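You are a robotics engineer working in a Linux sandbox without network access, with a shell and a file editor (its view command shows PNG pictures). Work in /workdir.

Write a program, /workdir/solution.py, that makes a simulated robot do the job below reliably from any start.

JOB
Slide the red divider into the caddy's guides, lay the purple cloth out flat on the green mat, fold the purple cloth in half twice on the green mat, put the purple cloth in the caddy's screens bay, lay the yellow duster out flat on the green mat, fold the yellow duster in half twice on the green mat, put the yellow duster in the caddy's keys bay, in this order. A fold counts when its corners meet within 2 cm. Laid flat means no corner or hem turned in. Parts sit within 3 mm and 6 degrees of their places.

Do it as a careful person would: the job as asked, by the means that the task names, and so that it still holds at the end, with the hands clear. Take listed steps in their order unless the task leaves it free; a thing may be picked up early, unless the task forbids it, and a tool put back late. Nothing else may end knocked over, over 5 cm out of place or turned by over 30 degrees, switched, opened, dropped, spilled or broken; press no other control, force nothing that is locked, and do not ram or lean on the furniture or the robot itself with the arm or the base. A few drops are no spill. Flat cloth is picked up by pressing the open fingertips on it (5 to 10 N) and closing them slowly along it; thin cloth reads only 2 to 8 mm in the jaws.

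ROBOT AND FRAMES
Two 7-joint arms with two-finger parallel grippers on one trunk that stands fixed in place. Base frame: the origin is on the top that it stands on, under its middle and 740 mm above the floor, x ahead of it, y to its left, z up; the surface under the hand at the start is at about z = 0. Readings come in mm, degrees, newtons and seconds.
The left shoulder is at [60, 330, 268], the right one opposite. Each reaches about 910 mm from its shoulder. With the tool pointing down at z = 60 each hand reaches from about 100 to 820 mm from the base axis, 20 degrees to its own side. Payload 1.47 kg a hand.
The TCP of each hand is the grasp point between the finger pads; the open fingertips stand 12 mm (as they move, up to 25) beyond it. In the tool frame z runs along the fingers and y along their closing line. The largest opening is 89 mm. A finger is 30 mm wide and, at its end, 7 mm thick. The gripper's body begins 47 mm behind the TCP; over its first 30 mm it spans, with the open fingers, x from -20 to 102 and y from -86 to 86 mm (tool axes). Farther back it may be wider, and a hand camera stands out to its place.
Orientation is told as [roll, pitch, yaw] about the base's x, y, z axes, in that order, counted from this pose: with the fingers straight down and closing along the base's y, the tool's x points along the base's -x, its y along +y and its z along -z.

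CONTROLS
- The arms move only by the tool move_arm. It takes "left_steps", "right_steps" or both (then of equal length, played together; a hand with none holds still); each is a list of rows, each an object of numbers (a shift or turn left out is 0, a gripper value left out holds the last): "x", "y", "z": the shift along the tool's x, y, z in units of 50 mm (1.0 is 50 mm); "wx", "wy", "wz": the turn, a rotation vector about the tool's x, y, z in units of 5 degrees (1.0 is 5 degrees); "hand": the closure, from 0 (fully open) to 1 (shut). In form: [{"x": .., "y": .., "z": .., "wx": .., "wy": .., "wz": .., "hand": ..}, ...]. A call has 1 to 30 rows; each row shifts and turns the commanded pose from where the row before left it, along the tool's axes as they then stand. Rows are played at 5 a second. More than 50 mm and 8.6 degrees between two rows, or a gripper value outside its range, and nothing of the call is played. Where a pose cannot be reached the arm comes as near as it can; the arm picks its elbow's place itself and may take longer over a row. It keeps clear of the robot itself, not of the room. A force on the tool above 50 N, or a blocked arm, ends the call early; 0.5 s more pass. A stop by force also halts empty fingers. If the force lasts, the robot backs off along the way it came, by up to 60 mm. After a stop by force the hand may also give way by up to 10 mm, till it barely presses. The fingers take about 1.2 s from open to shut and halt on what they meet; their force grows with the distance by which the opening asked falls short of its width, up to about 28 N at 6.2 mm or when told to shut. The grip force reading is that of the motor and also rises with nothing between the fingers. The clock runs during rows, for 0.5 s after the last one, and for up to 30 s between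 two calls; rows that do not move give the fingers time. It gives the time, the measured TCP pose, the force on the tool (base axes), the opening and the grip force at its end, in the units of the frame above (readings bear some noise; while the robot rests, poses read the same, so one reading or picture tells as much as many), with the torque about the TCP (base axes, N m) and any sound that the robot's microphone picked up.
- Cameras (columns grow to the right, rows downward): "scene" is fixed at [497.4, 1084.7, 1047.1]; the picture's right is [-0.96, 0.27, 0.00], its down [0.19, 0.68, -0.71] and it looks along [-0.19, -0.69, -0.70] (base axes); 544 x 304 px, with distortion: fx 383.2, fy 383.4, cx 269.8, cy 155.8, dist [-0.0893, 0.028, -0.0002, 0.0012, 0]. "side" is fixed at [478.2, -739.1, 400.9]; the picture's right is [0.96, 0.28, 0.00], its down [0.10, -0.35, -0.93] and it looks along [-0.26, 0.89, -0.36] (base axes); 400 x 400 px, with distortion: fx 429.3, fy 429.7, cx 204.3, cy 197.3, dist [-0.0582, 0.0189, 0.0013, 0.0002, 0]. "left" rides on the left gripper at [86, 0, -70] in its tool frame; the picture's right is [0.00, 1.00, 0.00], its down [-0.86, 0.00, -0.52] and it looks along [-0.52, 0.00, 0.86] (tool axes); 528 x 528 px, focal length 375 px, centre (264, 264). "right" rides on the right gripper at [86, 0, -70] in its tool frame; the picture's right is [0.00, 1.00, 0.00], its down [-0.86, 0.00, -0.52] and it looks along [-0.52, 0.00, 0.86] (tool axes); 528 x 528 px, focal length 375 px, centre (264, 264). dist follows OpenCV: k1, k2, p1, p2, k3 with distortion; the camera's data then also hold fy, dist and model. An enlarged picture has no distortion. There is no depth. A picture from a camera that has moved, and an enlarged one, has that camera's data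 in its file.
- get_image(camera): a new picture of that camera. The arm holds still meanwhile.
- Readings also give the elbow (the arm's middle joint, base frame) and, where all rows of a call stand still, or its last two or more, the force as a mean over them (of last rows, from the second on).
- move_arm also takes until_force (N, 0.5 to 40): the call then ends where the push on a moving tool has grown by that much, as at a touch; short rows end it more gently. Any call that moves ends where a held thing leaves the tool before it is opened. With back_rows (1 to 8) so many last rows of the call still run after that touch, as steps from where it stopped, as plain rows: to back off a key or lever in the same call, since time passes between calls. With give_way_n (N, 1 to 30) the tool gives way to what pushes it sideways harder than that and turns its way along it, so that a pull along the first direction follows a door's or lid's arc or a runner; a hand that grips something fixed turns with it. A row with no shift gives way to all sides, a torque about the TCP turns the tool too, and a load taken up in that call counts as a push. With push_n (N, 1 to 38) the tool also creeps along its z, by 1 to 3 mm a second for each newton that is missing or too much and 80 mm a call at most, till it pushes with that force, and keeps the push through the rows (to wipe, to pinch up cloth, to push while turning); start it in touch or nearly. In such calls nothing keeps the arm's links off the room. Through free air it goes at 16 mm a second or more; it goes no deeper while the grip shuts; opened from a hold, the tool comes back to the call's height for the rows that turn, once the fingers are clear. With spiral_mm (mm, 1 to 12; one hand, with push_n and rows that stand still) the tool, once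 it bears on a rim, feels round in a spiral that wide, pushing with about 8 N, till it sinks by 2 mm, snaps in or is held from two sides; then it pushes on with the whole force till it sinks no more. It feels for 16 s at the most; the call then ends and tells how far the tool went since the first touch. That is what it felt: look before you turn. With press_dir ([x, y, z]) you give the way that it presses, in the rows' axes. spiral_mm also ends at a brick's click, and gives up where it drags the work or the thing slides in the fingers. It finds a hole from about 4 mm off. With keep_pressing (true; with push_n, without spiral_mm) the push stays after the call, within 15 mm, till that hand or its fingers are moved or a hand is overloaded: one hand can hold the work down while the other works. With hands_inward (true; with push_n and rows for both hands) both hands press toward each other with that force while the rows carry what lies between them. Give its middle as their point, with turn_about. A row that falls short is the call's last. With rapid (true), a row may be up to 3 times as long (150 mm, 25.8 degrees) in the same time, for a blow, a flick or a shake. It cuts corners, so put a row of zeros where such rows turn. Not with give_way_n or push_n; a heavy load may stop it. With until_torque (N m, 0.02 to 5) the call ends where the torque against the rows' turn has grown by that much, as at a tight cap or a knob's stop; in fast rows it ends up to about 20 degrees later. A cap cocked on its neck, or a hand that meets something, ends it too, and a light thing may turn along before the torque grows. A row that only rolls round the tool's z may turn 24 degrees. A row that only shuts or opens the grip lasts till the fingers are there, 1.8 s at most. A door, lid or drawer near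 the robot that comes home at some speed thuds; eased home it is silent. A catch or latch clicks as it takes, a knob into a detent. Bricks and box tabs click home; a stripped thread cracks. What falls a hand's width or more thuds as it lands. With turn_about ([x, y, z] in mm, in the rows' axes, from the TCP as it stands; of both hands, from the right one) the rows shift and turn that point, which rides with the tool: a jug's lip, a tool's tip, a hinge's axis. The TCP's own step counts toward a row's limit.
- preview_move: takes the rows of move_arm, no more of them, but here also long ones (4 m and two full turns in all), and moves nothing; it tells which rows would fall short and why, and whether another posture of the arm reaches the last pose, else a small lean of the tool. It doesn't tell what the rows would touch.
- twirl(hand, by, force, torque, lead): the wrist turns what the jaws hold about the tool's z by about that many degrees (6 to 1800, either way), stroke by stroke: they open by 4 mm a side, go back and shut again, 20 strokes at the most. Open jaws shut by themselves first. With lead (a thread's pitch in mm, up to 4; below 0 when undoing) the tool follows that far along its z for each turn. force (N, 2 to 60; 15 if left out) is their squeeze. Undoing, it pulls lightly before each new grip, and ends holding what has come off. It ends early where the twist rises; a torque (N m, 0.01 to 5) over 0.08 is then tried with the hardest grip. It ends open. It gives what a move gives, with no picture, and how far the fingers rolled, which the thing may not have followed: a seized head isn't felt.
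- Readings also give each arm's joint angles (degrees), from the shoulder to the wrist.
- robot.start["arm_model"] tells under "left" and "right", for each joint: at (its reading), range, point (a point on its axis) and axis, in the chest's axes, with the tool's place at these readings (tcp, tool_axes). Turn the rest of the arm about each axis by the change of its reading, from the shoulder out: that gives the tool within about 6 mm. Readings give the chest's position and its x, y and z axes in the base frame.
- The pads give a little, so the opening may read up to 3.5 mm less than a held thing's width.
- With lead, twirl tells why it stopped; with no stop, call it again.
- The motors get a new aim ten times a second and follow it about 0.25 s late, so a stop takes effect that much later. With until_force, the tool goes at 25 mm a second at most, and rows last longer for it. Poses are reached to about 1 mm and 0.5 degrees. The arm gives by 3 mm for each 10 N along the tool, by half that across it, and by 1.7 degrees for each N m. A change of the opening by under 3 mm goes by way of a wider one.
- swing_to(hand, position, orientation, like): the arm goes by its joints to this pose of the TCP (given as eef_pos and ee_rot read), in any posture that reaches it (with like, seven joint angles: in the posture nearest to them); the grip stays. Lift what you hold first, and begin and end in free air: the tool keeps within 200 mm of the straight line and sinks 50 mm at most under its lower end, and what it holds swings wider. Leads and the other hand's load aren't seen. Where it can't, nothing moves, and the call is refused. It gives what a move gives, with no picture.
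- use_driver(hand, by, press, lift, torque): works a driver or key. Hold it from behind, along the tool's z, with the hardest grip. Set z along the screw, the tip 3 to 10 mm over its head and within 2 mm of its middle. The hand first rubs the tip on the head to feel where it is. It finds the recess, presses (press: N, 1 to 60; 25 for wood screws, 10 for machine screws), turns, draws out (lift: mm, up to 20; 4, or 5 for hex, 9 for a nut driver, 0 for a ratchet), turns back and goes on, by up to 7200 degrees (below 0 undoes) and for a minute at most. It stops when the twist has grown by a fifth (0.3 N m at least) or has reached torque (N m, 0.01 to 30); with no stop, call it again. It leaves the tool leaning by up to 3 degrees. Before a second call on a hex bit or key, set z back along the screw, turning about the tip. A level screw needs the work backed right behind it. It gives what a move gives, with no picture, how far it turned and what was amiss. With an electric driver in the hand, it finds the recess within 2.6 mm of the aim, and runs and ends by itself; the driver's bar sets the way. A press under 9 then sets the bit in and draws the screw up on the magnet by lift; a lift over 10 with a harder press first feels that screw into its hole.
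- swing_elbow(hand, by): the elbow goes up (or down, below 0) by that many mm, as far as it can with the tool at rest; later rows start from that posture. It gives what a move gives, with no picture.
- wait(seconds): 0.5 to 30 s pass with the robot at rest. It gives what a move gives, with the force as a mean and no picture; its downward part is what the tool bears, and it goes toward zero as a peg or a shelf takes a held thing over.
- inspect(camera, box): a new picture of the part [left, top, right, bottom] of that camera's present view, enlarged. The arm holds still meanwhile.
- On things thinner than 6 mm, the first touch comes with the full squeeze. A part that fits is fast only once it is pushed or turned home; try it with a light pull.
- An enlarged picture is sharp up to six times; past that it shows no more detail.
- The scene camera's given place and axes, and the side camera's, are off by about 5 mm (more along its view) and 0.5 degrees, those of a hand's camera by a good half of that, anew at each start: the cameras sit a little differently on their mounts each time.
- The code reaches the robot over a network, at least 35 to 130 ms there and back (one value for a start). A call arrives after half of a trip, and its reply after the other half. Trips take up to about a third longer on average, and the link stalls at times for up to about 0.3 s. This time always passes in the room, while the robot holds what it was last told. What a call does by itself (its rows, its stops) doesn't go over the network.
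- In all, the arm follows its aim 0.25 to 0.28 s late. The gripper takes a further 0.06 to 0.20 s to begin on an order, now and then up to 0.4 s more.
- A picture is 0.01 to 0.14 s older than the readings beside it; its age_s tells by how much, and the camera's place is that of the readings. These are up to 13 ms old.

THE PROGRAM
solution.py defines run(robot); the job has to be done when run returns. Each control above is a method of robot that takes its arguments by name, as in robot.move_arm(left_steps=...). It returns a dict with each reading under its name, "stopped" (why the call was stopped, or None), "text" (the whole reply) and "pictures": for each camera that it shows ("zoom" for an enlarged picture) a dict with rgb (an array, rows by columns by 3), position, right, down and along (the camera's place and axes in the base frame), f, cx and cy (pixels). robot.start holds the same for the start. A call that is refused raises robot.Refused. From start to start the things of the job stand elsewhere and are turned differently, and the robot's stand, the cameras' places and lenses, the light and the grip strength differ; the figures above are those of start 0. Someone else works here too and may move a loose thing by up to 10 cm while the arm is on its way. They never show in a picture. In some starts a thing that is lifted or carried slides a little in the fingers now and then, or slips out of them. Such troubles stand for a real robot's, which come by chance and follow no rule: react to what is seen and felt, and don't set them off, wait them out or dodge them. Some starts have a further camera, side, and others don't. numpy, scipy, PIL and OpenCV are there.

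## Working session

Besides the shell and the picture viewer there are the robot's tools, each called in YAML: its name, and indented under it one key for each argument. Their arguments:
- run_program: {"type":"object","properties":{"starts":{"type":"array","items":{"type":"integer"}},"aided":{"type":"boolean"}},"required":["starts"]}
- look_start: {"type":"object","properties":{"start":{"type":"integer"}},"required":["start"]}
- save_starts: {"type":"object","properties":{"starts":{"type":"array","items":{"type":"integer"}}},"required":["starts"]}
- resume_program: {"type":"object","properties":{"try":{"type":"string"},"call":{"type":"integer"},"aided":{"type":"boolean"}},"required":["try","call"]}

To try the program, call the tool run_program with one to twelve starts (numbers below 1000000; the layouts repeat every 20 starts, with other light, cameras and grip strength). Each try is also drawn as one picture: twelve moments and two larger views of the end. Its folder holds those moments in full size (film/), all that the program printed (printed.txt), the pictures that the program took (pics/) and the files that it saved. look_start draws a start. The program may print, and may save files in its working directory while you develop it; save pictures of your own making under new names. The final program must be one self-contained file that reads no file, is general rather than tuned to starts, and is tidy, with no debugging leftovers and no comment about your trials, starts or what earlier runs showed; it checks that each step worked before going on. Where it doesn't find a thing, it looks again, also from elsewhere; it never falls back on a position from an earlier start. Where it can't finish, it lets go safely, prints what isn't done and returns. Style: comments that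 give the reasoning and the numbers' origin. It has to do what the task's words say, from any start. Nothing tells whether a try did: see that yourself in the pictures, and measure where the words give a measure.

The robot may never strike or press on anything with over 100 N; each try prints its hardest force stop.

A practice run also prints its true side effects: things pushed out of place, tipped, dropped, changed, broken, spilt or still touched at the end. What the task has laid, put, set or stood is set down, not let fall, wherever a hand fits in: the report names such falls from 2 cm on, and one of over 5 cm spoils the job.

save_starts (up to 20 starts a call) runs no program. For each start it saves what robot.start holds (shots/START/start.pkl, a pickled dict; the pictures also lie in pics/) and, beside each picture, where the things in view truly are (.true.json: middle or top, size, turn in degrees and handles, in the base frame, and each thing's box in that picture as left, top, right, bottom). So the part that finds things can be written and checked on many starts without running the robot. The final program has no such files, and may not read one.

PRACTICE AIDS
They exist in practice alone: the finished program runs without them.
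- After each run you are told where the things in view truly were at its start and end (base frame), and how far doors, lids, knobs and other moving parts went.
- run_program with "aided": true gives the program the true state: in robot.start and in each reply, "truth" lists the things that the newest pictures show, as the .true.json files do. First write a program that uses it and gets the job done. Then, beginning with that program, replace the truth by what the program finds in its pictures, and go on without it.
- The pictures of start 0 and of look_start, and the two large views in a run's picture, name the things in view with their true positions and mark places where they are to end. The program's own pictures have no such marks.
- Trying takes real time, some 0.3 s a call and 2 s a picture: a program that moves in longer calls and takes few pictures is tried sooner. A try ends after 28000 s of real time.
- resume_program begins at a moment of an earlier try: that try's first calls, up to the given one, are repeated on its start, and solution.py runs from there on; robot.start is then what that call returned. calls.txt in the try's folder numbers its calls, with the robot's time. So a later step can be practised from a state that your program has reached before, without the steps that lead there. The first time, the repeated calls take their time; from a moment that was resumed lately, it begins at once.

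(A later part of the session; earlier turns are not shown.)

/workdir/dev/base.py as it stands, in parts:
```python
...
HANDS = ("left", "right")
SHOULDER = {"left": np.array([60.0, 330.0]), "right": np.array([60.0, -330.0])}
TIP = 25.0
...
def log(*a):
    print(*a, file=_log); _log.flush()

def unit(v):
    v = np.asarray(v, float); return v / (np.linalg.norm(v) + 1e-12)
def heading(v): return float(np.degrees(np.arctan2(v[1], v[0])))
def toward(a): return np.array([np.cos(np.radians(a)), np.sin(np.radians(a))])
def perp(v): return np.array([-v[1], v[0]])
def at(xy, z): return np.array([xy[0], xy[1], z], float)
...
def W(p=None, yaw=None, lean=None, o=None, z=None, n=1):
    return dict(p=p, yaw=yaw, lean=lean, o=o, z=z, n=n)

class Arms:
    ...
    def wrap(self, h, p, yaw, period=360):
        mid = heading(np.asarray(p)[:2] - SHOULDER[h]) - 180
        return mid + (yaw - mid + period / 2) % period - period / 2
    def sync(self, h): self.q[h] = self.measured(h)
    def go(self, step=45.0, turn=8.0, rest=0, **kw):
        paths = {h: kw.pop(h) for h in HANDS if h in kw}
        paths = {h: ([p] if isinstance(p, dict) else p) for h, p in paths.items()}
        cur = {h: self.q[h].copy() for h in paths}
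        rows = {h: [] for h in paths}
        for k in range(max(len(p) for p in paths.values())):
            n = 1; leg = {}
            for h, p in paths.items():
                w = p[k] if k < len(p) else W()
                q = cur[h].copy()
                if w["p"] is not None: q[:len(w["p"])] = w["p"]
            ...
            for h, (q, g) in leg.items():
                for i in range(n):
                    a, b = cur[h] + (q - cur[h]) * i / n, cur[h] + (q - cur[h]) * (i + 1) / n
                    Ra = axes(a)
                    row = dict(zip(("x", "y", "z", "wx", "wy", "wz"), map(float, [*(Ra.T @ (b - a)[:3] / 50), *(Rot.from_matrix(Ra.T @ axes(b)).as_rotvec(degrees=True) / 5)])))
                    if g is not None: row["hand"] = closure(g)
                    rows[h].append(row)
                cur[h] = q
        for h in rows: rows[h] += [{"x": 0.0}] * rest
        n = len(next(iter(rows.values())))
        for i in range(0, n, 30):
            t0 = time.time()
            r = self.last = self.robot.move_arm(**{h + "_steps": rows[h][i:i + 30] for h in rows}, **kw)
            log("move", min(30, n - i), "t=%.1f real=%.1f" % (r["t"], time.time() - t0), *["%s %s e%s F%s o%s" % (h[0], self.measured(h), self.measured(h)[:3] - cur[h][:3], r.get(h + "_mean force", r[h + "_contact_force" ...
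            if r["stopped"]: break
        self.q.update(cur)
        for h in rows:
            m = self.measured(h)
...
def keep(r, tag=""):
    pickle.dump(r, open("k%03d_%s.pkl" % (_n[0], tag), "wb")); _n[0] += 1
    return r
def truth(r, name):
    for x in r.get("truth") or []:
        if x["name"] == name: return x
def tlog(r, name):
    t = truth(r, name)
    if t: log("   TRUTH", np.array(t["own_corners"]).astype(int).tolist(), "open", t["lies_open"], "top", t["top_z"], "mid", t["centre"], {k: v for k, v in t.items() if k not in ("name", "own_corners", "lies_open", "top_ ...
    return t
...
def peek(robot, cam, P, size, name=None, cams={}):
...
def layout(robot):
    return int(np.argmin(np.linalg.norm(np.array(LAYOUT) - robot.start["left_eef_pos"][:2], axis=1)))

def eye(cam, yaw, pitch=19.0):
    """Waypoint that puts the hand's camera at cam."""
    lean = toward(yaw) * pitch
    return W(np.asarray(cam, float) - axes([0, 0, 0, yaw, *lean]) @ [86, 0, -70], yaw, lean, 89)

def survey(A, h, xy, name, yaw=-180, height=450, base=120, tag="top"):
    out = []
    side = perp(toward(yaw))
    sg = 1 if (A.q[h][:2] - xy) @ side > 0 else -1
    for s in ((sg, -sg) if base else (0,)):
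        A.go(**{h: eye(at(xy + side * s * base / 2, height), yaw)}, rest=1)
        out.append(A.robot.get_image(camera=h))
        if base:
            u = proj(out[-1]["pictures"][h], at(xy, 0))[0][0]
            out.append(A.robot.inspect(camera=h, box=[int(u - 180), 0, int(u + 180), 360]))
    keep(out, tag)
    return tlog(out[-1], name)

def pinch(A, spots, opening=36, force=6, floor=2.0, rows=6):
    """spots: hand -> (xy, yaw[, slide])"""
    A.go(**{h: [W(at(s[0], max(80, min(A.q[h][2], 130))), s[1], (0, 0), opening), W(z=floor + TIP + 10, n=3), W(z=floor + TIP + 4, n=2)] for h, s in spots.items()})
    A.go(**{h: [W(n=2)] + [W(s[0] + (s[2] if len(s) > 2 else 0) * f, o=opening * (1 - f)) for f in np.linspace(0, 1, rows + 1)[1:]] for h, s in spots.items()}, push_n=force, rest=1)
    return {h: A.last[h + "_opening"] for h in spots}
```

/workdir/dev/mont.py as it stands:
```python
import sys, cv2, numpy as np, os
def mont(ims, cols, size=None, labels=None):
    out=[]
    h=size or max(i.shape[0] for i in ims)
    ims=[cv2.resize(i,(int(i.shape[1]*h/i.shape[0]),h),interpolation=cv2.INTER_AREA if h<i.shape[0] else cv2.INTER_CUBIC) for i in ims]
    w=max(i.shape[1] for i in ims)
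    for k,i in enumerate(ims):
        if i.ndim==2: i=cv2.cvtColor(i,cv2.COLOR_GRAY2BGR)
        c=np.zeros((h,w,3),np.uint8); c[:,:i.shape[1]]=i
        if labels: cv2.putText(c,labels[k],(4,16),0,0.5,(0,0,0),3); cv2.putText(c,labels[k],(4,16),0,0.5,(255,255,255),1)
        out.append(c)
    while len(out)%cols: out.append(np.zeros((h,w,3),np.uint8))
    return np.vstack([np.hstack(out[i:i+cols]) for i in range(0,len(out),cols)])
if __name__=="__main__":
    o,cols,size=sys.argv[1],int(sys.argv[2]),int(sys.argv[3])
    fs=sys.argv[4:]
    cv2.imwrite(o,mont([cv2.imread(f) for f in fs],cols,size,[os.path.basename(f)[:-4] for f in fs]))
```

```bash
cd /workdir; grep -H REAL runs/005*/log.txt; grep -H -E "PINCH|stopped" runs/005*/log.txt | cut -c1-300; head -24 runs/005_start2/log.txt
cat > dev/view.py <<'EOF'
import sys, pickle, glob, numpy as np, cv2, os
sys.path.insert(0,'/workdir/dev')
from mont import mont
def proj(pic, P):
    d = np.asarray(P, float) - pic["position"]
    z = d @ pic["along"]
    return np.stack([pic["cx"] + pic["f"] * (d @ pic["right"]) / z, pic["cy"] + pic["f"] * (d @ pic["down"]) / z], -1)
def pic(r): return list(r["pictures"].values())[0]
def ortho(p, c=(330,190), half=210, s=1.0, z=3):
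    n=int(2*half*s); u=(np.arange(n)+.5)/s-half
    Y,X=np.meshgrid(c[1]-u,c[0]-u)
    uv=proj(p,np.dstack([X,Y,np.full_like(X,z)])).astype(np.float32)-.5
    return cv2.remap(np.ascontiguousarray(p["rgb"][:,:,::-1]),uv[...,0],uv[...,1],cv2.INTER_LINEAR)
def marks(im,r,c=(330,190),half=210,s=1.0):
    for t in r.get("truth") or []:
        if "own_corners" in t:
            for i,k in enumerate(t["own_corners"]):
                u,v=int((c[1]-k[1]+half)*s),int((c[0]-k[0]+half)*s)
                cv2.circle(im,(u,v),2,(0,0,255),-1); cv2.putText(im,"%d:%d"%(i,k[2]),(u+4,v),0,0.35,(255,255,255),1)
    return im
if __name__=="__main__":
    cols=int(sys.argv[1]); s=float(sys.argv[2]); ims=[];L=[]
    for f in sys.argv[3:]:
        rs=pickle.load(open(f,'rb')); r=rs[-1] if isinstance(rs,list) else rs
        ims.append(marks(ortho(pic(r),s=s),r,s=s)); L.append(f.split('_start')[1][:-4])
    cv2.imwrite('/workdir/tmp/m.png',mont(ims,cols,None,L))
EOF
python3 dev/view.py 6 0.8 runs/005_start{0,2,6,7,8,10,11,12}/k*top.pkl
```

```text
runs/005_start0/log.txt:REAL 212.4864182472229
runs/005_start10/log.txt:REAL 156.39415001869202
runs/005_start11/log.txt:REAL 155.80348825454712
runs/005_start12/log.txt:REAL 207.55896592140198
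runs/005_start2/log.txt:REAL 230.05450129508972
runs/005_start6/log.txt:REAL 179.79590964317322
runs/005_start7/log.txt:REAL 159.32095170021057
runs/005_start8/log.txt:REAL 189.67771172523499
runs/005_start0/log.txt:PINCH {'left': 0.0}
runs/005_start0/log.txt:PINCH {'left': 6.1}
runs/005_start10/log.txt:move 9 t=32.8 real=4.9 l [ 332.2  224.8   28.5 -170.3    0.    -0.2] e[ 0.5 -1.5 -2.5] F[-1.19, 0.23, 3.8] o23.1 stopped in row 4 (left hand): the force on the tool passed its limit at 50 N (the readings are from after the 
runs/005_start10/log.txt:PINCH {'left': 23.1}
runs/005_start10/log.txt:PINCH {'left': 0.1}
runs/005_start11/log.txt:PINCH {'left': 1.4}
runs/005_start11/log.txt:PINCH {'left': 0.0}
runs/005_start12/log.txt:PINCH {'left': 4.2}
runs/005_start12/log.txt:PINCH {'left': 4.5}
runs/005_start2/log.txt:PINCH {'left': 0.2}
runs/005_start2/log.txt:PINCH {'left': 6.6}
runs/005_start6/log.txt:PINCH {'left': 1.9}
runs/005_start6/log.txt:PINCH {'left': 1.3}
runs/005_start7/log.txt:PINCH {'left': 2.5}
runs/005_start7/log.txt:PINCH {'left': 2.3}
runs/005_start8/log.txt:PINCH {'left': 2.1}
runs/005_start8/log.txt:PINCH {'left': 1.9}
move 19 t=4.4 real=3.5 l [248.5 497.1 120.2 -90.2   0.1   0.1] e[-0.5  0.1  0.2] F[0.9, -0.5, -0.5] o59.7 r [ 330.  -202.1  250.  -150.     0.1    0. ] e[ 0.  -2.1  0. ] F[1.0, -0.8, -0.6] o89.0 
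move 4 t=5.8 real=2.5 l [248.4 497.5  42.  -90.2   0.3   0.2] e[-0.6  0.5  0. ] F[0.5, 0.3, -0.2] o59.7 
move 2 t=11.5 real=27.9 l [248.9 497.4  43.2 -90.2   0.1   0.1] e[-0.1  0.4  1.2] F[0.25, 0.09, 1.3] o6.2 
move 22 t=16.5 real=25.5 l [ 339.1  330.8  380.2 -180.2   -0.    -0.1] e[-0.9  0.8  0.2] F[-0.3, -0.5, -0.8] o4.4 
   TRUTH [[340, 338, 307], [267, 341, 332], [269, 345, 341], [392, 376, 270]] open 0.14 top 395.0 mid [337.0, 334.0, 346.0] {}
move 14 t=19.9 real=19.6 l [ 341.1  154.6   39.4 -180.    -0.5   -0.4] e[ 1.1 -2.9  4.4] F[-1.2, 5.7, 17.0] o5.6 
move 3 t=23.3 real=11.5 l [ 337.6  157.5  100.7 -180.    -0.4   -0. ] e[-2.4  0.   0.7] F[1.0, -0.2, -0.9] o50.0 
move 7 t=25.2 real=2.3 l [ 280.5  129.1  355.9 -180.1  -18.9    0.2] e[-1.  -0.9  0.1] F[-0.3, 0.6, 0.5] o88.8 
move 4 t=26.7 real=1.2 l [ 280.8  247.9  354.2 -180.   -18.8    0.2] e[-0.7 -2.1 -1.6] F[-0.9, -1.3, 0.9] o88.8 
   TRUTH [[336, 211, 3], [262, 159, 3], [264, 154, 7], [382, 246, 4]] open 0.18 top 54.0 mid [338.0, 163.0, 21.0] {}
move 11 t=29.6 real=3.3 l [ 370.6  225.2   31.  -207.9   -0.1   -0.3] e[-1.1 -1.4  0. ] F[-0.4, 0.3, -0.4] o36.1 
move 9 t=33.2 real=9.3 l [ 370.7  224.3   28.  -208.4   -0.4    0.2] e[-1.  -2.3 -3. ] F[-1.62, -1.82, 5.27] o0.2 
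PINCH {'left': 0.2}
move 15 t=36.8 real=4.2 l [ 340.1   18.4  436.8 -207.9    0.1   -0. ] e[ 0.1 -1.6 -3.2] F[0.3, 0.2, 0.6] o0.2 
   TRUTH [[336, 211, 3], [262, 158, 3], [264, 152, 7], [380, 249, 3]] open 0.18 top 57.0 mid [338.0, 165.0, 20.0] {}
move 22 t=41.8 real=3.9 l [ 338.   384.    32.5 -207.9    0.3    0.1] e[-2.  -2.  -2.5] F[-0.1, 0.3, 0.0] o0.2 
move 3 t=43.8 real=1.4 l [ 338.1  384.9   95.6 -208.    -0.1   -0. ] e[-1.9 -1.1 -4.4] F[0.6, 0.9, -0.2] o50.2 
move 8 t=46.0 real=1.2 l [ 280.1  248.9  352.1 -180.   -19.1    0.1] e[-1.4 -1.1 -3.7] F[1.2, -0.1, 0.3] o88.9 
move 4 t=47.6 real=1.1 l [ 279.4  129.5  353.  -180.1  -19.     0. ] e[-2.1 -0.5 -2.8] F[0.8, 0.5, -0.4] o88.9 
   TRUTH [[336, 211, 3], [262, 158, 3], [264, 152, 7], [380, 249, 3]] open 0.18 top 57.0 mid [338.0, 165.0, 20.0] {}
move 11 t=50.5 real=6.3 l [ 334.7  187.8   29.6 -177.8   -0.1    0.3] e[-2.3 -1.2 -1.4] F[-1.2, 0.0, 5.9] o36.3 
move 9 t=58.8 real=32.8 l [ 335.6  188.1   29.9 -177.8   -0.4   -0. ] e[-1.4 -0.9 -1.1] F[0.17, -0.38, 6.06] o6.6 
PINCH {'left': 6.6}
move 18 t=63.2 real=23.6 l [ 338.8  360.3  437.3 -177.7   -0.1   -0.1] e[-1.2  0.3 -2.7] F[0.2, 0.0, -0.1] o2.8 
```

View /workdir/tmp/m.png

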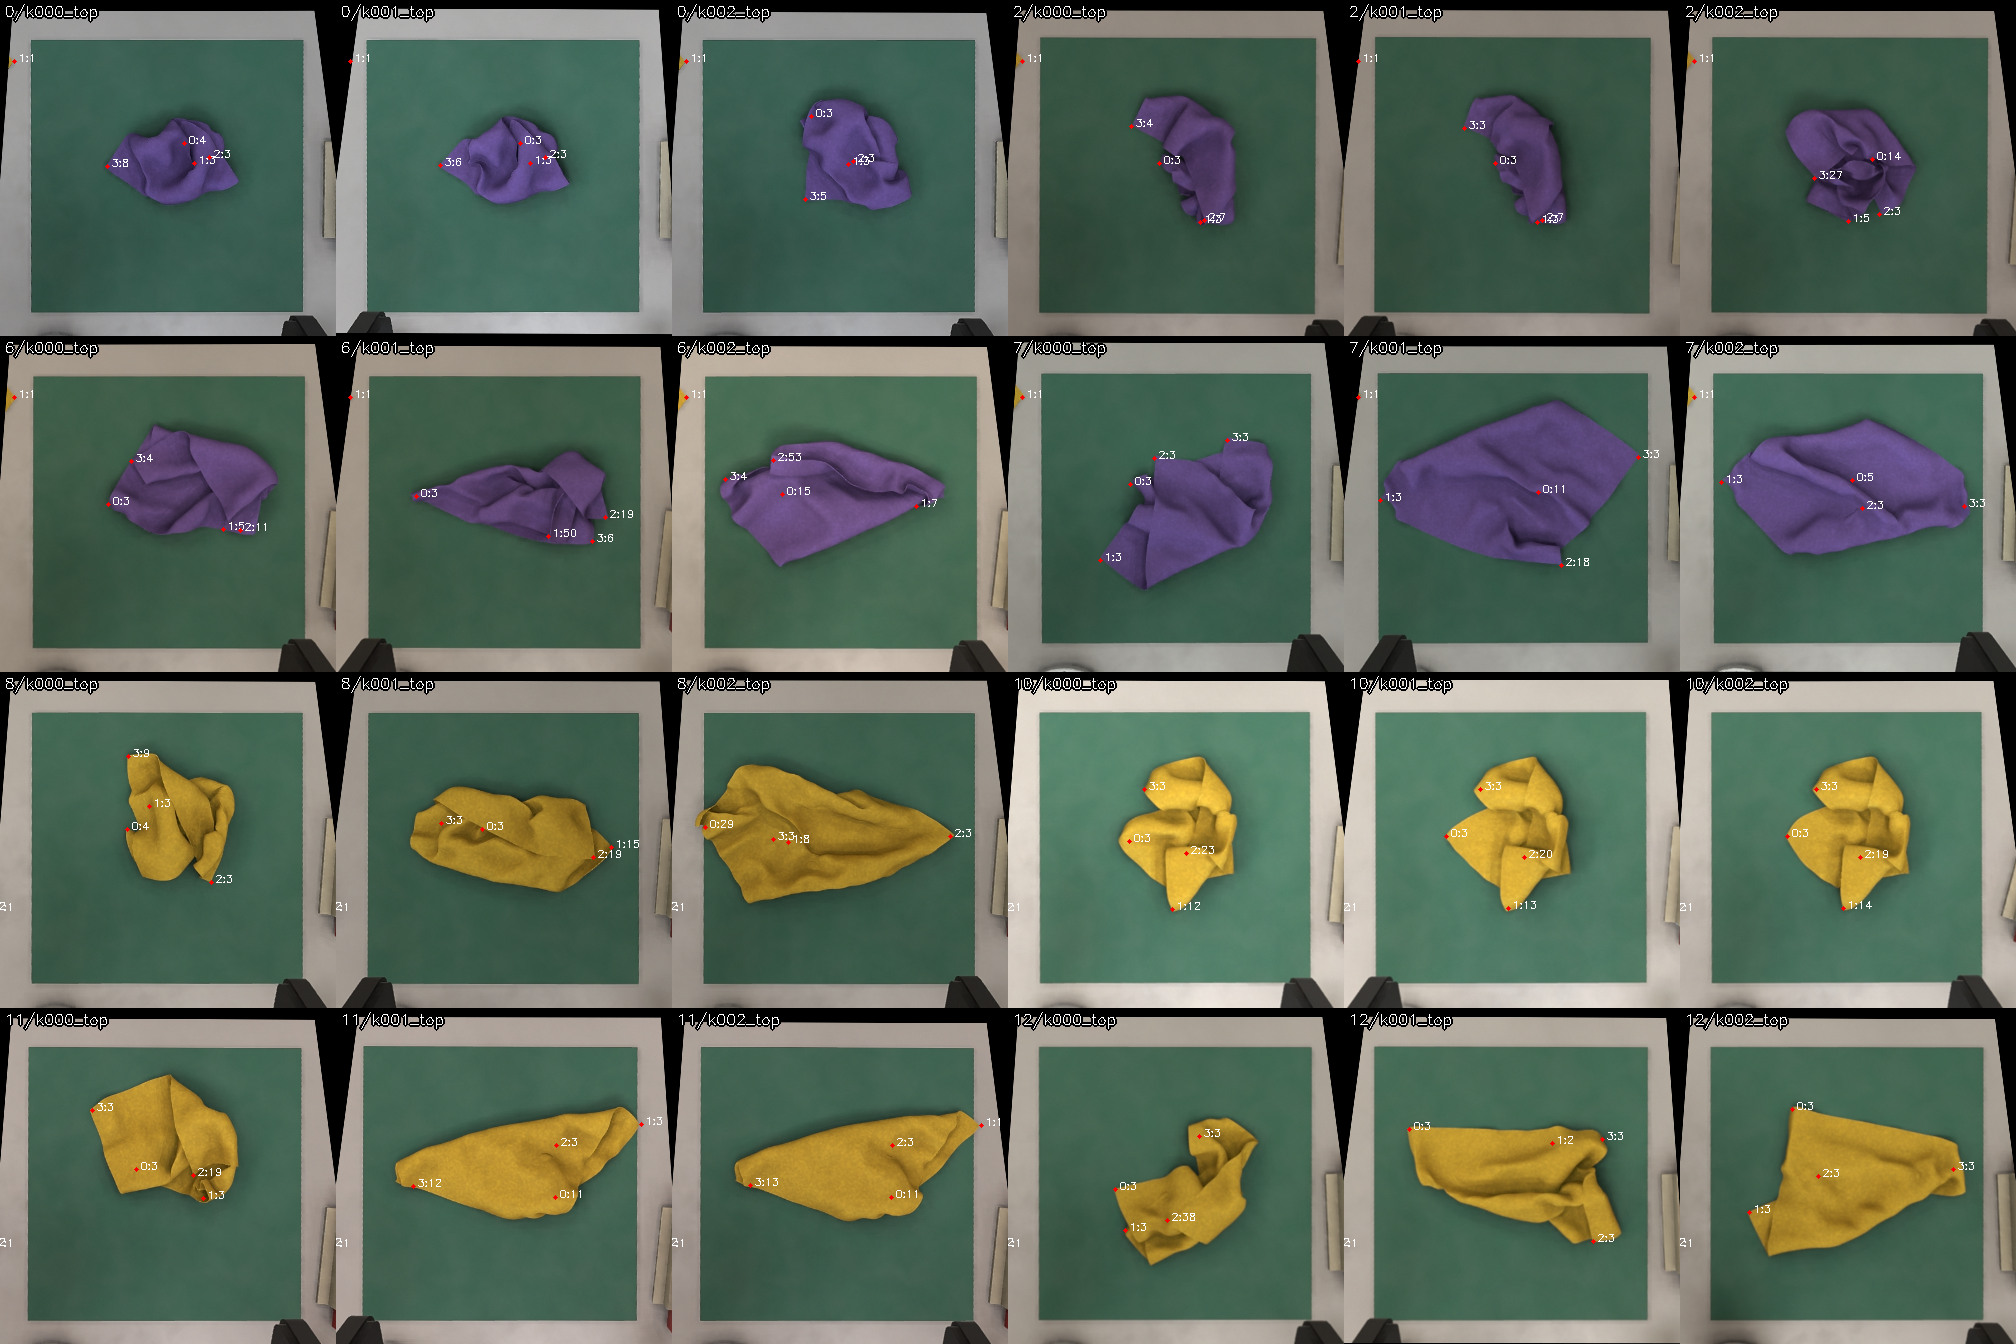

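```bash
cd /workdir; ls runs/005_start0/pics/*png | xargs -n1 basename | tr '\n' ' '; python3 dev/mont.py tmp/m.png 6 300 $(for s in 0 2 6 7 8 10 11 12; do ls runs/005_start$s/pics/{016,029}_left.png; done); grep -B2 -H PINCH runs/005*/log.txt | grep "move 9"| cut -c1-200
```

```text
000_left.png 000_right.png 000_scene.png 000_side.png 007_zoom.png 012_left.png 013_zoom.png 015_left.png 016_zoom.png 020_left.png 023_zoom.png 028_left.png 030_zoom.png 032_left.png 033_zoom.png 037_left.png 039_zoom.png 044_left.png 045_zoom.png 048_left.png 049_zoom.png runs/005_start0/log.txt-move 9 t=32.4 real=13.5 l [ 335.3  243.1   27.9 -263.    -0.3    0.3] e[ 0.7 -1.1 -3.1] F[0.1, 0.49, 5.62] o0.0 
runs/005_start0/log.txt-move 9 t=58.6 real=32.7 l [ 338.2  169.9   35.8 -179.9   -0.1   -0.2] e[-0.8  0.9  4.8] F[-0.79, 1.06, 6.67] o6.1 
runs/005_start10/log.txt-move 9 t=32.8 real=4.9 l [ 332.2  224.8   28.5 -170.3    0.    -0.2] e[ 0.5 -1.5 -2.5] F[-1.19, 0.23, 3.8] o23.1 stopped in row 4 (left hand): the force on the tool passed its
runs/005_start10/log.txt-move 9 t=59.6 real=19.6 l [ 336.3  251.3   28.2 -176.3    0.1    0.1] e[ 0.9  1.3 -2.8] F[-1.44, 0.15, 5.82] o0.1 
runs/005_start11/log.txt-move 9 t=35.0 real=10.7 l [ 403.   263.4   27.9 -112.6   -0.3    0.1] e[-0.6 -0.3 -3.1] F[-1.09, 0.12, 5.72] o1.4 
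runs/005_start11/log.txt-move 9 t=57.7 real=11.2 l [ 385.3   39.    27.9 -251.3   -0.3   -0.1] e[-1.7  0.2 -3.1] F[0.43, 0.82, 5.72] o0.0 
runs/005_start12/log.txt-move 9 t=37.5 real=22.4 l [ 271.7  233.    29.4 -154.5   -0.2    0.2] e[ 0.1 -0.2 -1.6] F[0.14, -1.39, 5.87] o4.2 
runs/005_start12/log.txt-move 9 t=62.0 real=21.6 l [ 363.7   97.5   29.4 -149.3    0.2   -0.2] e[-1.1  1.5 -1.6] F[-1.31, 1.53, 5.95] o4.5 
runs/005_start2/log.txt-move 9 t=33.2 real=9.3 l [ 370.7  224.3   28.  -208.4   -0.4    0.2] e[-1.  -2.3 -3. ] F[-1.62, -1.82, 5.27] o0.2 
runs/005_start2/log.txt-move 9 t=58.8 real=32.8 l [ 335.6  188.1   29.9 -177.8   -0.4   -0. ] e[-1.4 -0.9 -1.1] F[0.17, -0.38, 6.06] o6.6 
runs/005_start6/log.txt-move 9 t=34.3 real=12.5 l [ 335.8  241.3   28.  -257.5   -0.4    0.1] e[ 0.9 -1.2 -3. ] F[-0.9, -0.41, 5.39] o1.9 
runs/005_start6/log.txt-move 9 t=58.5 real=11.8 l [ 297.4   95.4   28.5 -310.9   -0.4    0.1] e[ 0.  -1.2 -2.5] F[-0.04, 0.08, 5.85] o1.3 
runs/005_start7/log.txt-move 9 t=30.1 real=8.8 l [ 269.9  265.    28.2 -154.3   -0.3   -0. ] e[ 1.3 -0.2 -2.8] F[-0.22, -0.13, 5.32] o2.5 
runs/005_start7/log.txt-move 9 t=51.7 real=9.5 l [ 384.8   54.1   27.8 -168.2   -0.4    0. ] e[ 1.3  0.6 -3.2] F[-0.45, 1.31, 5.82] o2.3 
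runs/005_start8/log.txt-move 9 t=30.4 real=12.4 l [ 343.2  219.2   29.  -265.6    0.2   -0.2] e[-1.4  0.1 -2. ] F[-1.61, 0.29, 5.8] o2.1 
runs/005_start8/log.txt-move 9 t=56.9 real=24.1 l [ 325.1   76.5   28.2 -277.3   -0.3   -0.1] e[ 1.3 -1.3 -2.8] F[1.02, -0.48, 5.87] o1.9 ls: cannot access 'runs/005_start0/pics/016_left.png': No such file or directory
ls: cannot access 'runs/005_start0/pics/029_left.png': No such file or directory
ls: cannot access 'runs/005_start7/pics/016_left.png': No such file or directory
ls: cannot access 'runs/005_start7/pics/029_left.png': No such file or directory
ls: cannot access 'runs/005_start8/pics/016_left.png': No such file or directory
ls: cannot access 'runs/005_start8/pics/029_left.png': No such file or directory
```

View /workdir/tmp/m.png

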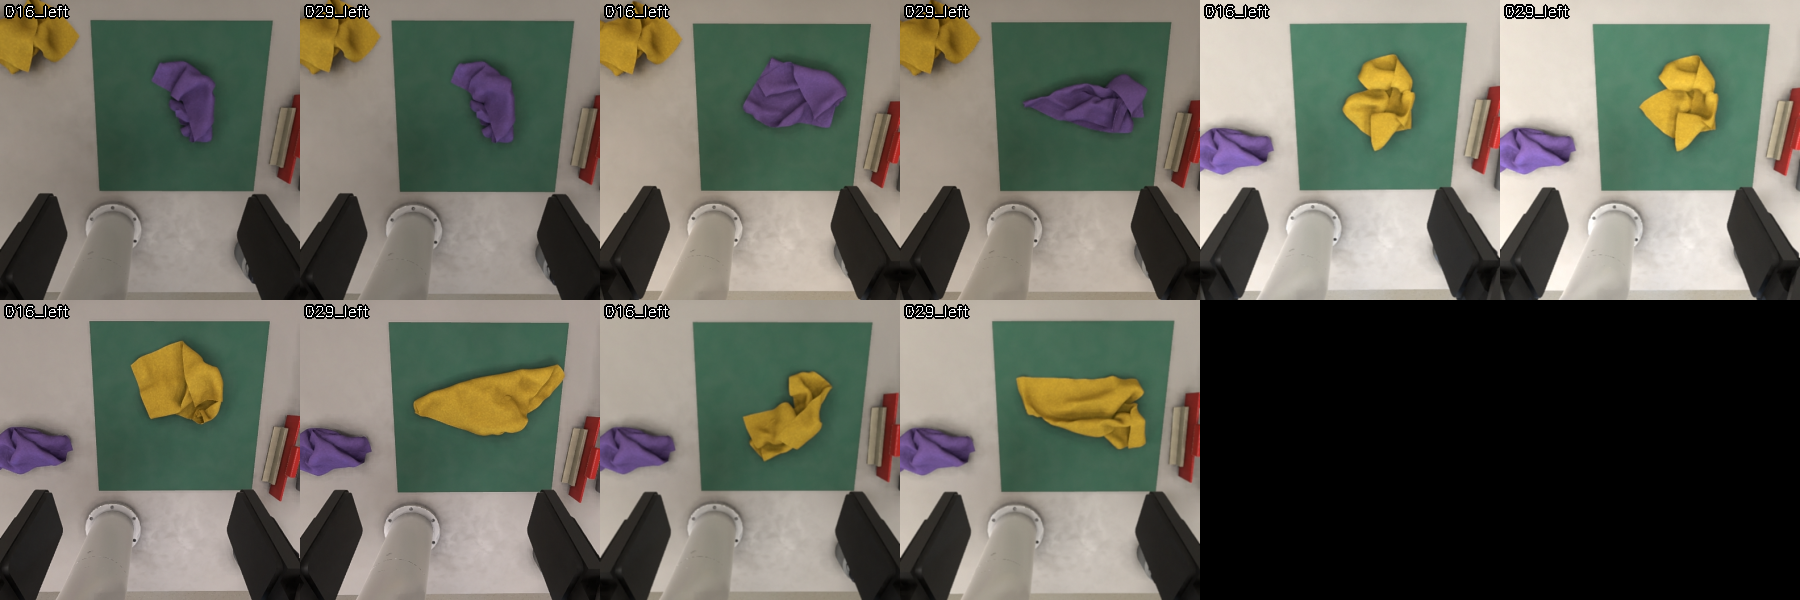

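```bash
cd /workdir; python3 - <<'EOF'
import glob,json,sys,cv2
sys.path.insert(0,'dev'); from mont import mont
ims=[];L=[]
for s in (0,2,6,7,8,10,11,12):
    for f in sorted(glob.glob(f'runs/005_start{s}/pics/*_left.json')):
        if json.load(open(f))['position'][2]<130: ims.append(cv2.imread(f[:-4]+'png')[150:528,75:453]); L.append(str(s))
cv2.imwrite('tmp/m.png',mont(ims,6,280,L))
EOF
```

```text
(no output)
```

View /workdir/tmp/m.png

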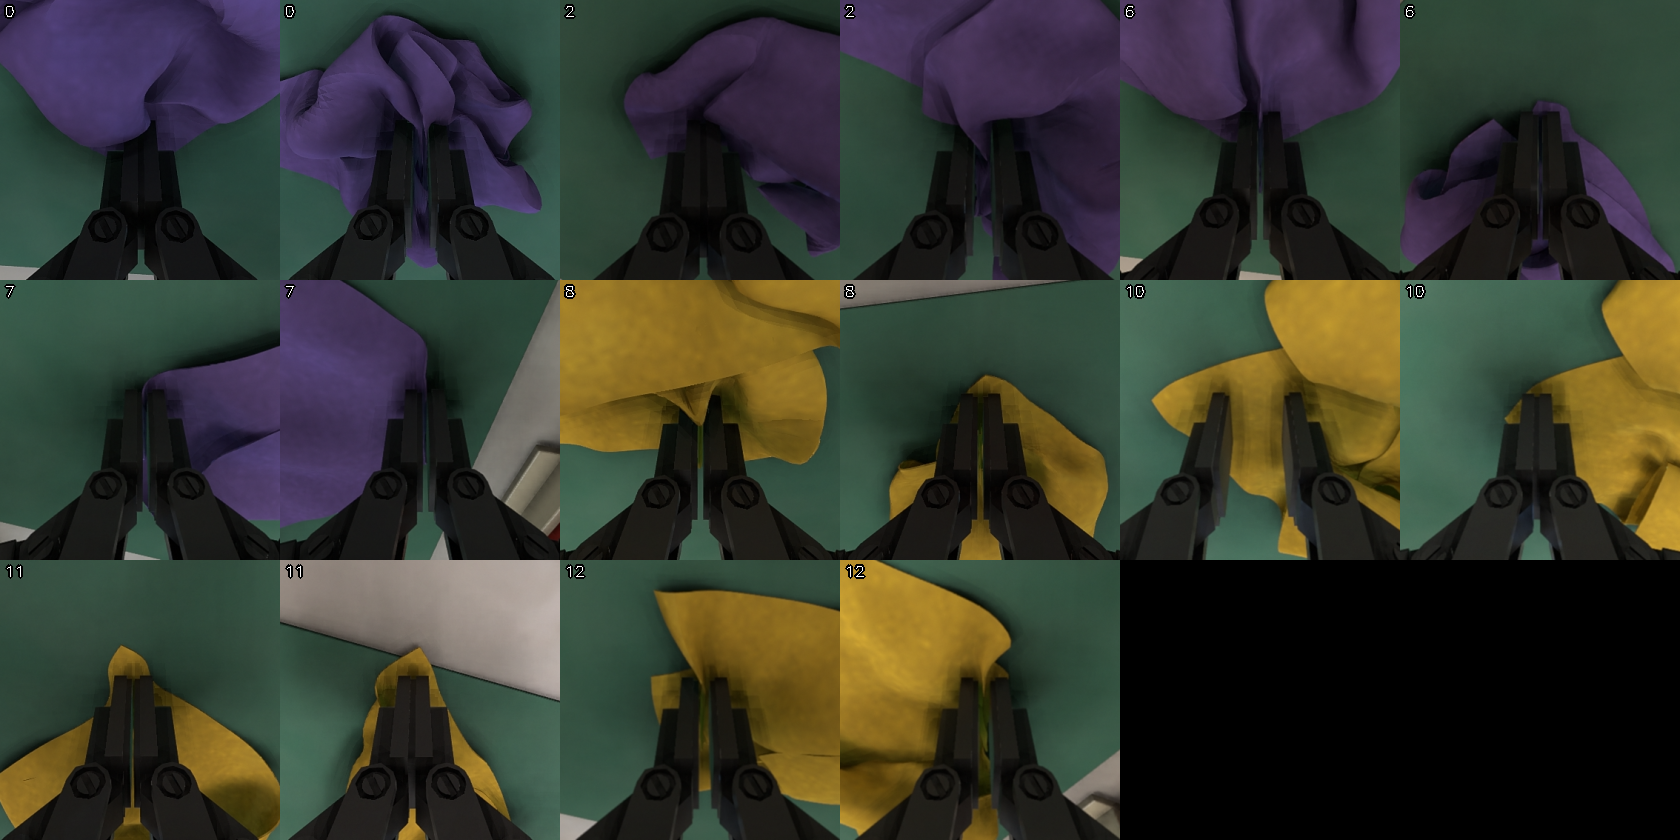

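```bash
cd /workdir && python3 - <<'EOF'
s=open('dev/base.py').read()
s=s.replace('''    def go(self, step=45.0, turn=8.0, rest=0, **kw):
        paths = {h: kw.pop(h) for h in HANDS if h in kw}
''','''    def can(self, **paths):
        rows, _ = self.rows(paths, 400, 60)
        r = self.robot.preview_move(**{h + "_steps": v[:30] for h, v in rows.items()})
        ok = "fall short" not in r["text"]
        if not ok: log("   preview", len(next(iter(rows.values()))), r["text"][:330].replace("\\n", " | "))
        return ok
    def rows(self, paths, step, turn):
''').replace('''        for h in rows: rows[h] += [{"x": 0.0}] * rest
''','''        return rows, cur
    def go(self, step=45.0, turn=8.0, rest=0, **kw):
        rows, cur = self.rows({h: kw.pop(h) for h in HANDS if h in kw}, step, turn)
        for h in rows: rows[h] += [{"x": 0.0}] * rest
''')
s+='''
def pic_of(r): return list(r["pictures"].values())[0]
def on_plane(pic, uv, z):
    uv = np.asarray(uv, float)
    d = pic["along"] + ((uv[..., :1] - pic["cx"]) * pic["right"] + (uv[..., 1:] - pic["cy"]) * pic["down"]) / pic["f"]
    return (pic["position"] + d * (z - pic["position"][2]) / d[..., 2:])[..., :2]
def colour(rgb, name):
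    f = cv2.GaussianBlur(rgb.astype(np.float32), (0, 0), 0.7); R, G, B = f[..., 0], f[..., 1], f[..., 2]; S = R + G + B + 20
    if name.startswith("purple"): return ((B - G) / S > 0.06) & ((R - G) / S > -0.03)
    return ((G - B) / S > 0.14) & (R > G * 0.93) & (R < 1.6 * G)
def outline(pic, name, z=4):
    m = cv2.morphologyEx(colour(pic["rgb"], name).astype(np.uint8), cv2.MORPH_CLOSE, np.ones((3, 3)))
    c = max(cv2.findContours(m, cv2.RETR_EXTERNAL, cv2.CHAIN_APPROX_NONE)[0], key=cv2.contourArea)[:, 0]
    P = on_plane(pic, c + 0.5, z)
    if cv2.contourArea(P.astype(np.float32), True) < 0: P = P[::-1]
    from scipy.ndimage import gaussian_filter1d
    P = gaussian_filter1d(P, 1.0, axis=0, mode="wrap"); P = np.vstack([P, P[:1]])
    s = np.r_[0, np.cumsum(np.linalg.norm(np.diff(P, axis=0), axis=1))]; t = np.arange(0, s[-1], 1.0)
    return np.c_[np.interp(t, s, P[:, 0]), np.interp(t, s, P[:, 1])]
def vertices(P):
    def ang(k):
        a, b = P - np.roll(P, k, 0), np.roll(P, -k, 0) - P
        return np.degrees(np.arctan2(a[:, 0] * b[:, 1] - a[:, 1] * b[:, 0], (a * b).sum(1)))
    from scipy.ndimage import maximum_filter1d
    a = (ang(8) + ang(20)) / 2; out = []
    for i in np.flatnonzero((a == maximum_filter1d(a, 31, mode="wrap")) & (a > 35)):
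        n = unit(perp(unit(P[i] - P[i - 30]) + unit(P[(i + 30) % len(P)] - P[i])))
        out.append(dict(p=P[i], n=n, a=a[i]))
    return out
'''
s=s.replace("    keep(out, tag)\n    return tlog(out[-1], name)","    keep(out, tag); A.seen = out\n    return tlog(out[-1], name)")
open('dev/base.py','w').write(s)
EOF
cat > dev/e5.py <<'EOF'
import itertools
L = 240.0
def clamp(A, spots, P):
    """spots: hand -> (vertex, yaw); with retries"""
    todo = dict(spots)
    for k in range(3):
        din = P["din"] + 10 * k; o = din + P["out"]
        res = pinch(A, {h: (v["p"] + v["n"] * (din - o / 2), yaw, v["n"] * o / 2 * P["slide"]) for h, (v, yaw) in todo.items()}, o, P["F"], rows=P["rows"], floor=P.get("floor", 2))
        log("PINCH", k, res)
        for h in res: A.robot.get_image(camera=h)
        todo = {h: s for h, s in todo.items() if not 0.7 < res[h] < 15}
        if not todo: return True
        A.go(**{h: W(z=60) for h in todo})
    return False
def lay_curve(n):
    return [(x * n / 240, z * n / 240) for x, z in [(-30, 250), (50, 215), (100, 178), (160, 118), (208, 55), (228, 15)]]
def single(A, v, P, N, h="left"):
    yaw = A.wrap(h, v["p"], heading(v["n"]) + 90, 180)
    if not clamp(A, {h: (v, yaw)}, P): return
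    d = np.array([0, -1.0]); o = np.array([340, 345.0])
    y2 = yaw + (heading(-d) - heading(v["n"]) + 180) % 360 - 180
    y2 = np.clip(y2, -340, -60)
    A.go(**{h: [W(at(v["p"] + v["n"] * 60, 250)), W(at(o, 390), y2)]}, step=40)
    if P["shake"]:
        A.go(**{h: [W(z=450), W(), W(z=370), W()] * 3}, step=140, rapid=True)
    peek(A.robot, "side", at(o, 220), 500, N)
    A.go(**{h: [W(at(o + d * x, z + TIP + 2)) for x, z in lay_curve(300)]}, step=30)
    A.go(**{h: [W(o=40), W(z=100)]})
def double(A, va, vb, body, P, N):
    plans = []
    for vl, vr in ((va, vb), (vb, va)):
        ch = unit(vl["p"] - vr["p"]); th = (heading(ch) + 80) % 360 - 80
        if not -10 < th < 210: continue
        fwd = -np.sign((body - vr["p"]) @ -perp(ch))          # +1: drag towards +x
        for fl, fr in itertools.product((0, 180), (0, 180)):
            yaw = {"left": A.wrap("left", vl["p"], heading(vl["n"]) + 90 + fl), "right": A.wrap("right", vr["p"], heading(vr["n"]) + 90 + fr)}
            end = {h: yaw[h] + 90 - th for h in HANDS}
            cost = abs(th - 100)
            for h, v, s in (("left", vl, 1), ("right", vr, -1)):
                cost += 60 * (toward(yaw[h]) @ ch * s) + 2 * max(0, abs(yaw[h] - heading(v["p"] - SHOULDER[h]) + 180) - 140)
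                lo, hi = (-340, -50) if h == "left" else (-270, 20)
                cost += 2 * abs(end[h] - np.clip(end[h], lo, hi)); end[h] = np.clip(end[h], lo, hi)
            plans.append((cost, {"left": vl, "right": vr}, yaw, end, fwd, th))
    for cost, V, yaw, end, fwd, th in sorted(plans, key=lambda p: p[0]):
        if A.can(**{h: [W(at(V[h]["p"] + V[h]["n"] * 20, 130), yaw[h], (0, 0)), W(z=28)] for h in HANDS}): break
    else:
        log("NOPLAN"); return None
    log("PLAN", cost, V, yaw, end, fwd, th)
    if not clamp(A, {h: (V[h], yaw[h]) for h in HANDS}, P):
        A.go(**{h: [W(o=40), W(z=100)] for h in HANDS}); return 0, fwd
    S = {"left": 1, "right": -1}
    mid = (A.q["left"][:2] + A.q["right"][:2]) / 2; gap = np.linalg.norm(A.q["left"][:2] - A.q["right"][:2])
    d = np.array([fwd, 0.0]); home = np.array([355, 175.0]); o = home - d * 120; top = o - d * 30
    def pair(m, th, gap, z, f=1): return {h: W(at(m + S[h] * toward(th) * gap / 2, z), yaw[h] + f * (end[h] - yaw[h])) for h in HANDS}
    def run(ps, **kw): return A.go(**{h: [p[h] for p in ps] for h in HANDS}, **kw)
    run([pair(mid, th, gap, 100, 0)] + [pair(mid + (home - mid) * f, th + (90 - th) * f, gap, 100 + 220 * min(1, 1.5 * f), f) for f in (.25, .5, .75, 1)], step=35, rest=1)
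    run([pair(home, 90, 330, 320)], until_force=P["T"], step=3)
    gap = np.linalg.norm(A.q["left"][:2] - A.q["right"][:2]); log("GAP", gap)
    peek(A.robot, "scene", at(home, 200), 450, N)
    gap -= 4
    if P["shake"]:
        run([pair(home, 90, gap - 10, z) for z in [380, 380, 300, 300] * 2], step=140, rapid=True)
    n = 235 if gap < 245 else 185
    o = home - d * n / 2
    run([pair(o + d * x, 90, gap, z + TIP + 2) for x, z in lay_curve(n)], step=30)
    A.go(**{h: [W(o=40), W(z=100)] for h in HANDS})
    return gap, fwd
def run(robot):
    A = Arms(robot); k = STARTS.index(layout(robot)); T0=time.time()
    N = ("purple cloth", "yellow duster")[k % 2]
    P = dict(din=38, out=8, F=7, rows=(6, 12)[k // 2 % 2], slide=(0, 1, -0.5)[k // 4], shake=k // 2 % 2, T=3); log(N, P)
    c = np.array(truth(robot.start, N)["centre"][:2])
    A.go(right=W([330, -120, 200], -150), left=eye(at(c, 350), -90))
    survey(A, "left", c, N, -90, 350, 100, "heap")
    O = outline(pic_of(A.seen[-1]), N); vs = sorted(vertices(O), key=lambda v: -v["a"] - 0.3 * np.linalg.norm(v["p"] - O.mean(0)))
    log(vs[:4])
    single(A, vs[k // 4], dict(P, floor=0), N)
    last = None
    for it in range(5):
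        if A.q["right"][1] > -100: A.go(right=W([330, -120, 200], -150))
        t = survey(A, "left", np.array([350, 190]), N)
        if t["lies_open"] > 0.95 or it == 4: break
        O = outline(pic_of(A.seen[-1]), N); vs = vertices(O)
        far = lambda d: max(vs, key=lambda v: v["p"] @ d)
        if last is None or not last[0]:
            a, b = max(itertools.combinations(vs, 2), key=lambda ab: np.linalg.norm(ab[0]["p"] - ab[1]["p"]))
        elif last[0] > 235:
            a = far([-last[1], 0]); b = max((far([0, 1]), far([0, -1])), key=lambda v: np.linalg.norm(v["p"] - a["p"]))
        else:
            a, b = far([-last[1], 1]), far([-last[1], -1])
            if np.linalg.norm(a["p"] - b["p"]) < 140:
                a = far([-last[1], 0]); b = max(vs, key=lambda v: np.linalg.norm(v["p"] - a["p"]))
        last = double(A, a, b, O.mean(0), P, N)
        if last is None:
            single(A, max((a, b), key=lambda v: np.linalg.norm(v["p"] - SHOULDER["left"])), P, N)
    log("REAL", time.time()-T0)
STARTS = [0,1,2,3,5,6,7,8,9,11,12,13]
EOF
cat dev/base.py dev/e5.py > solution.py
```

```text
(no output)
```

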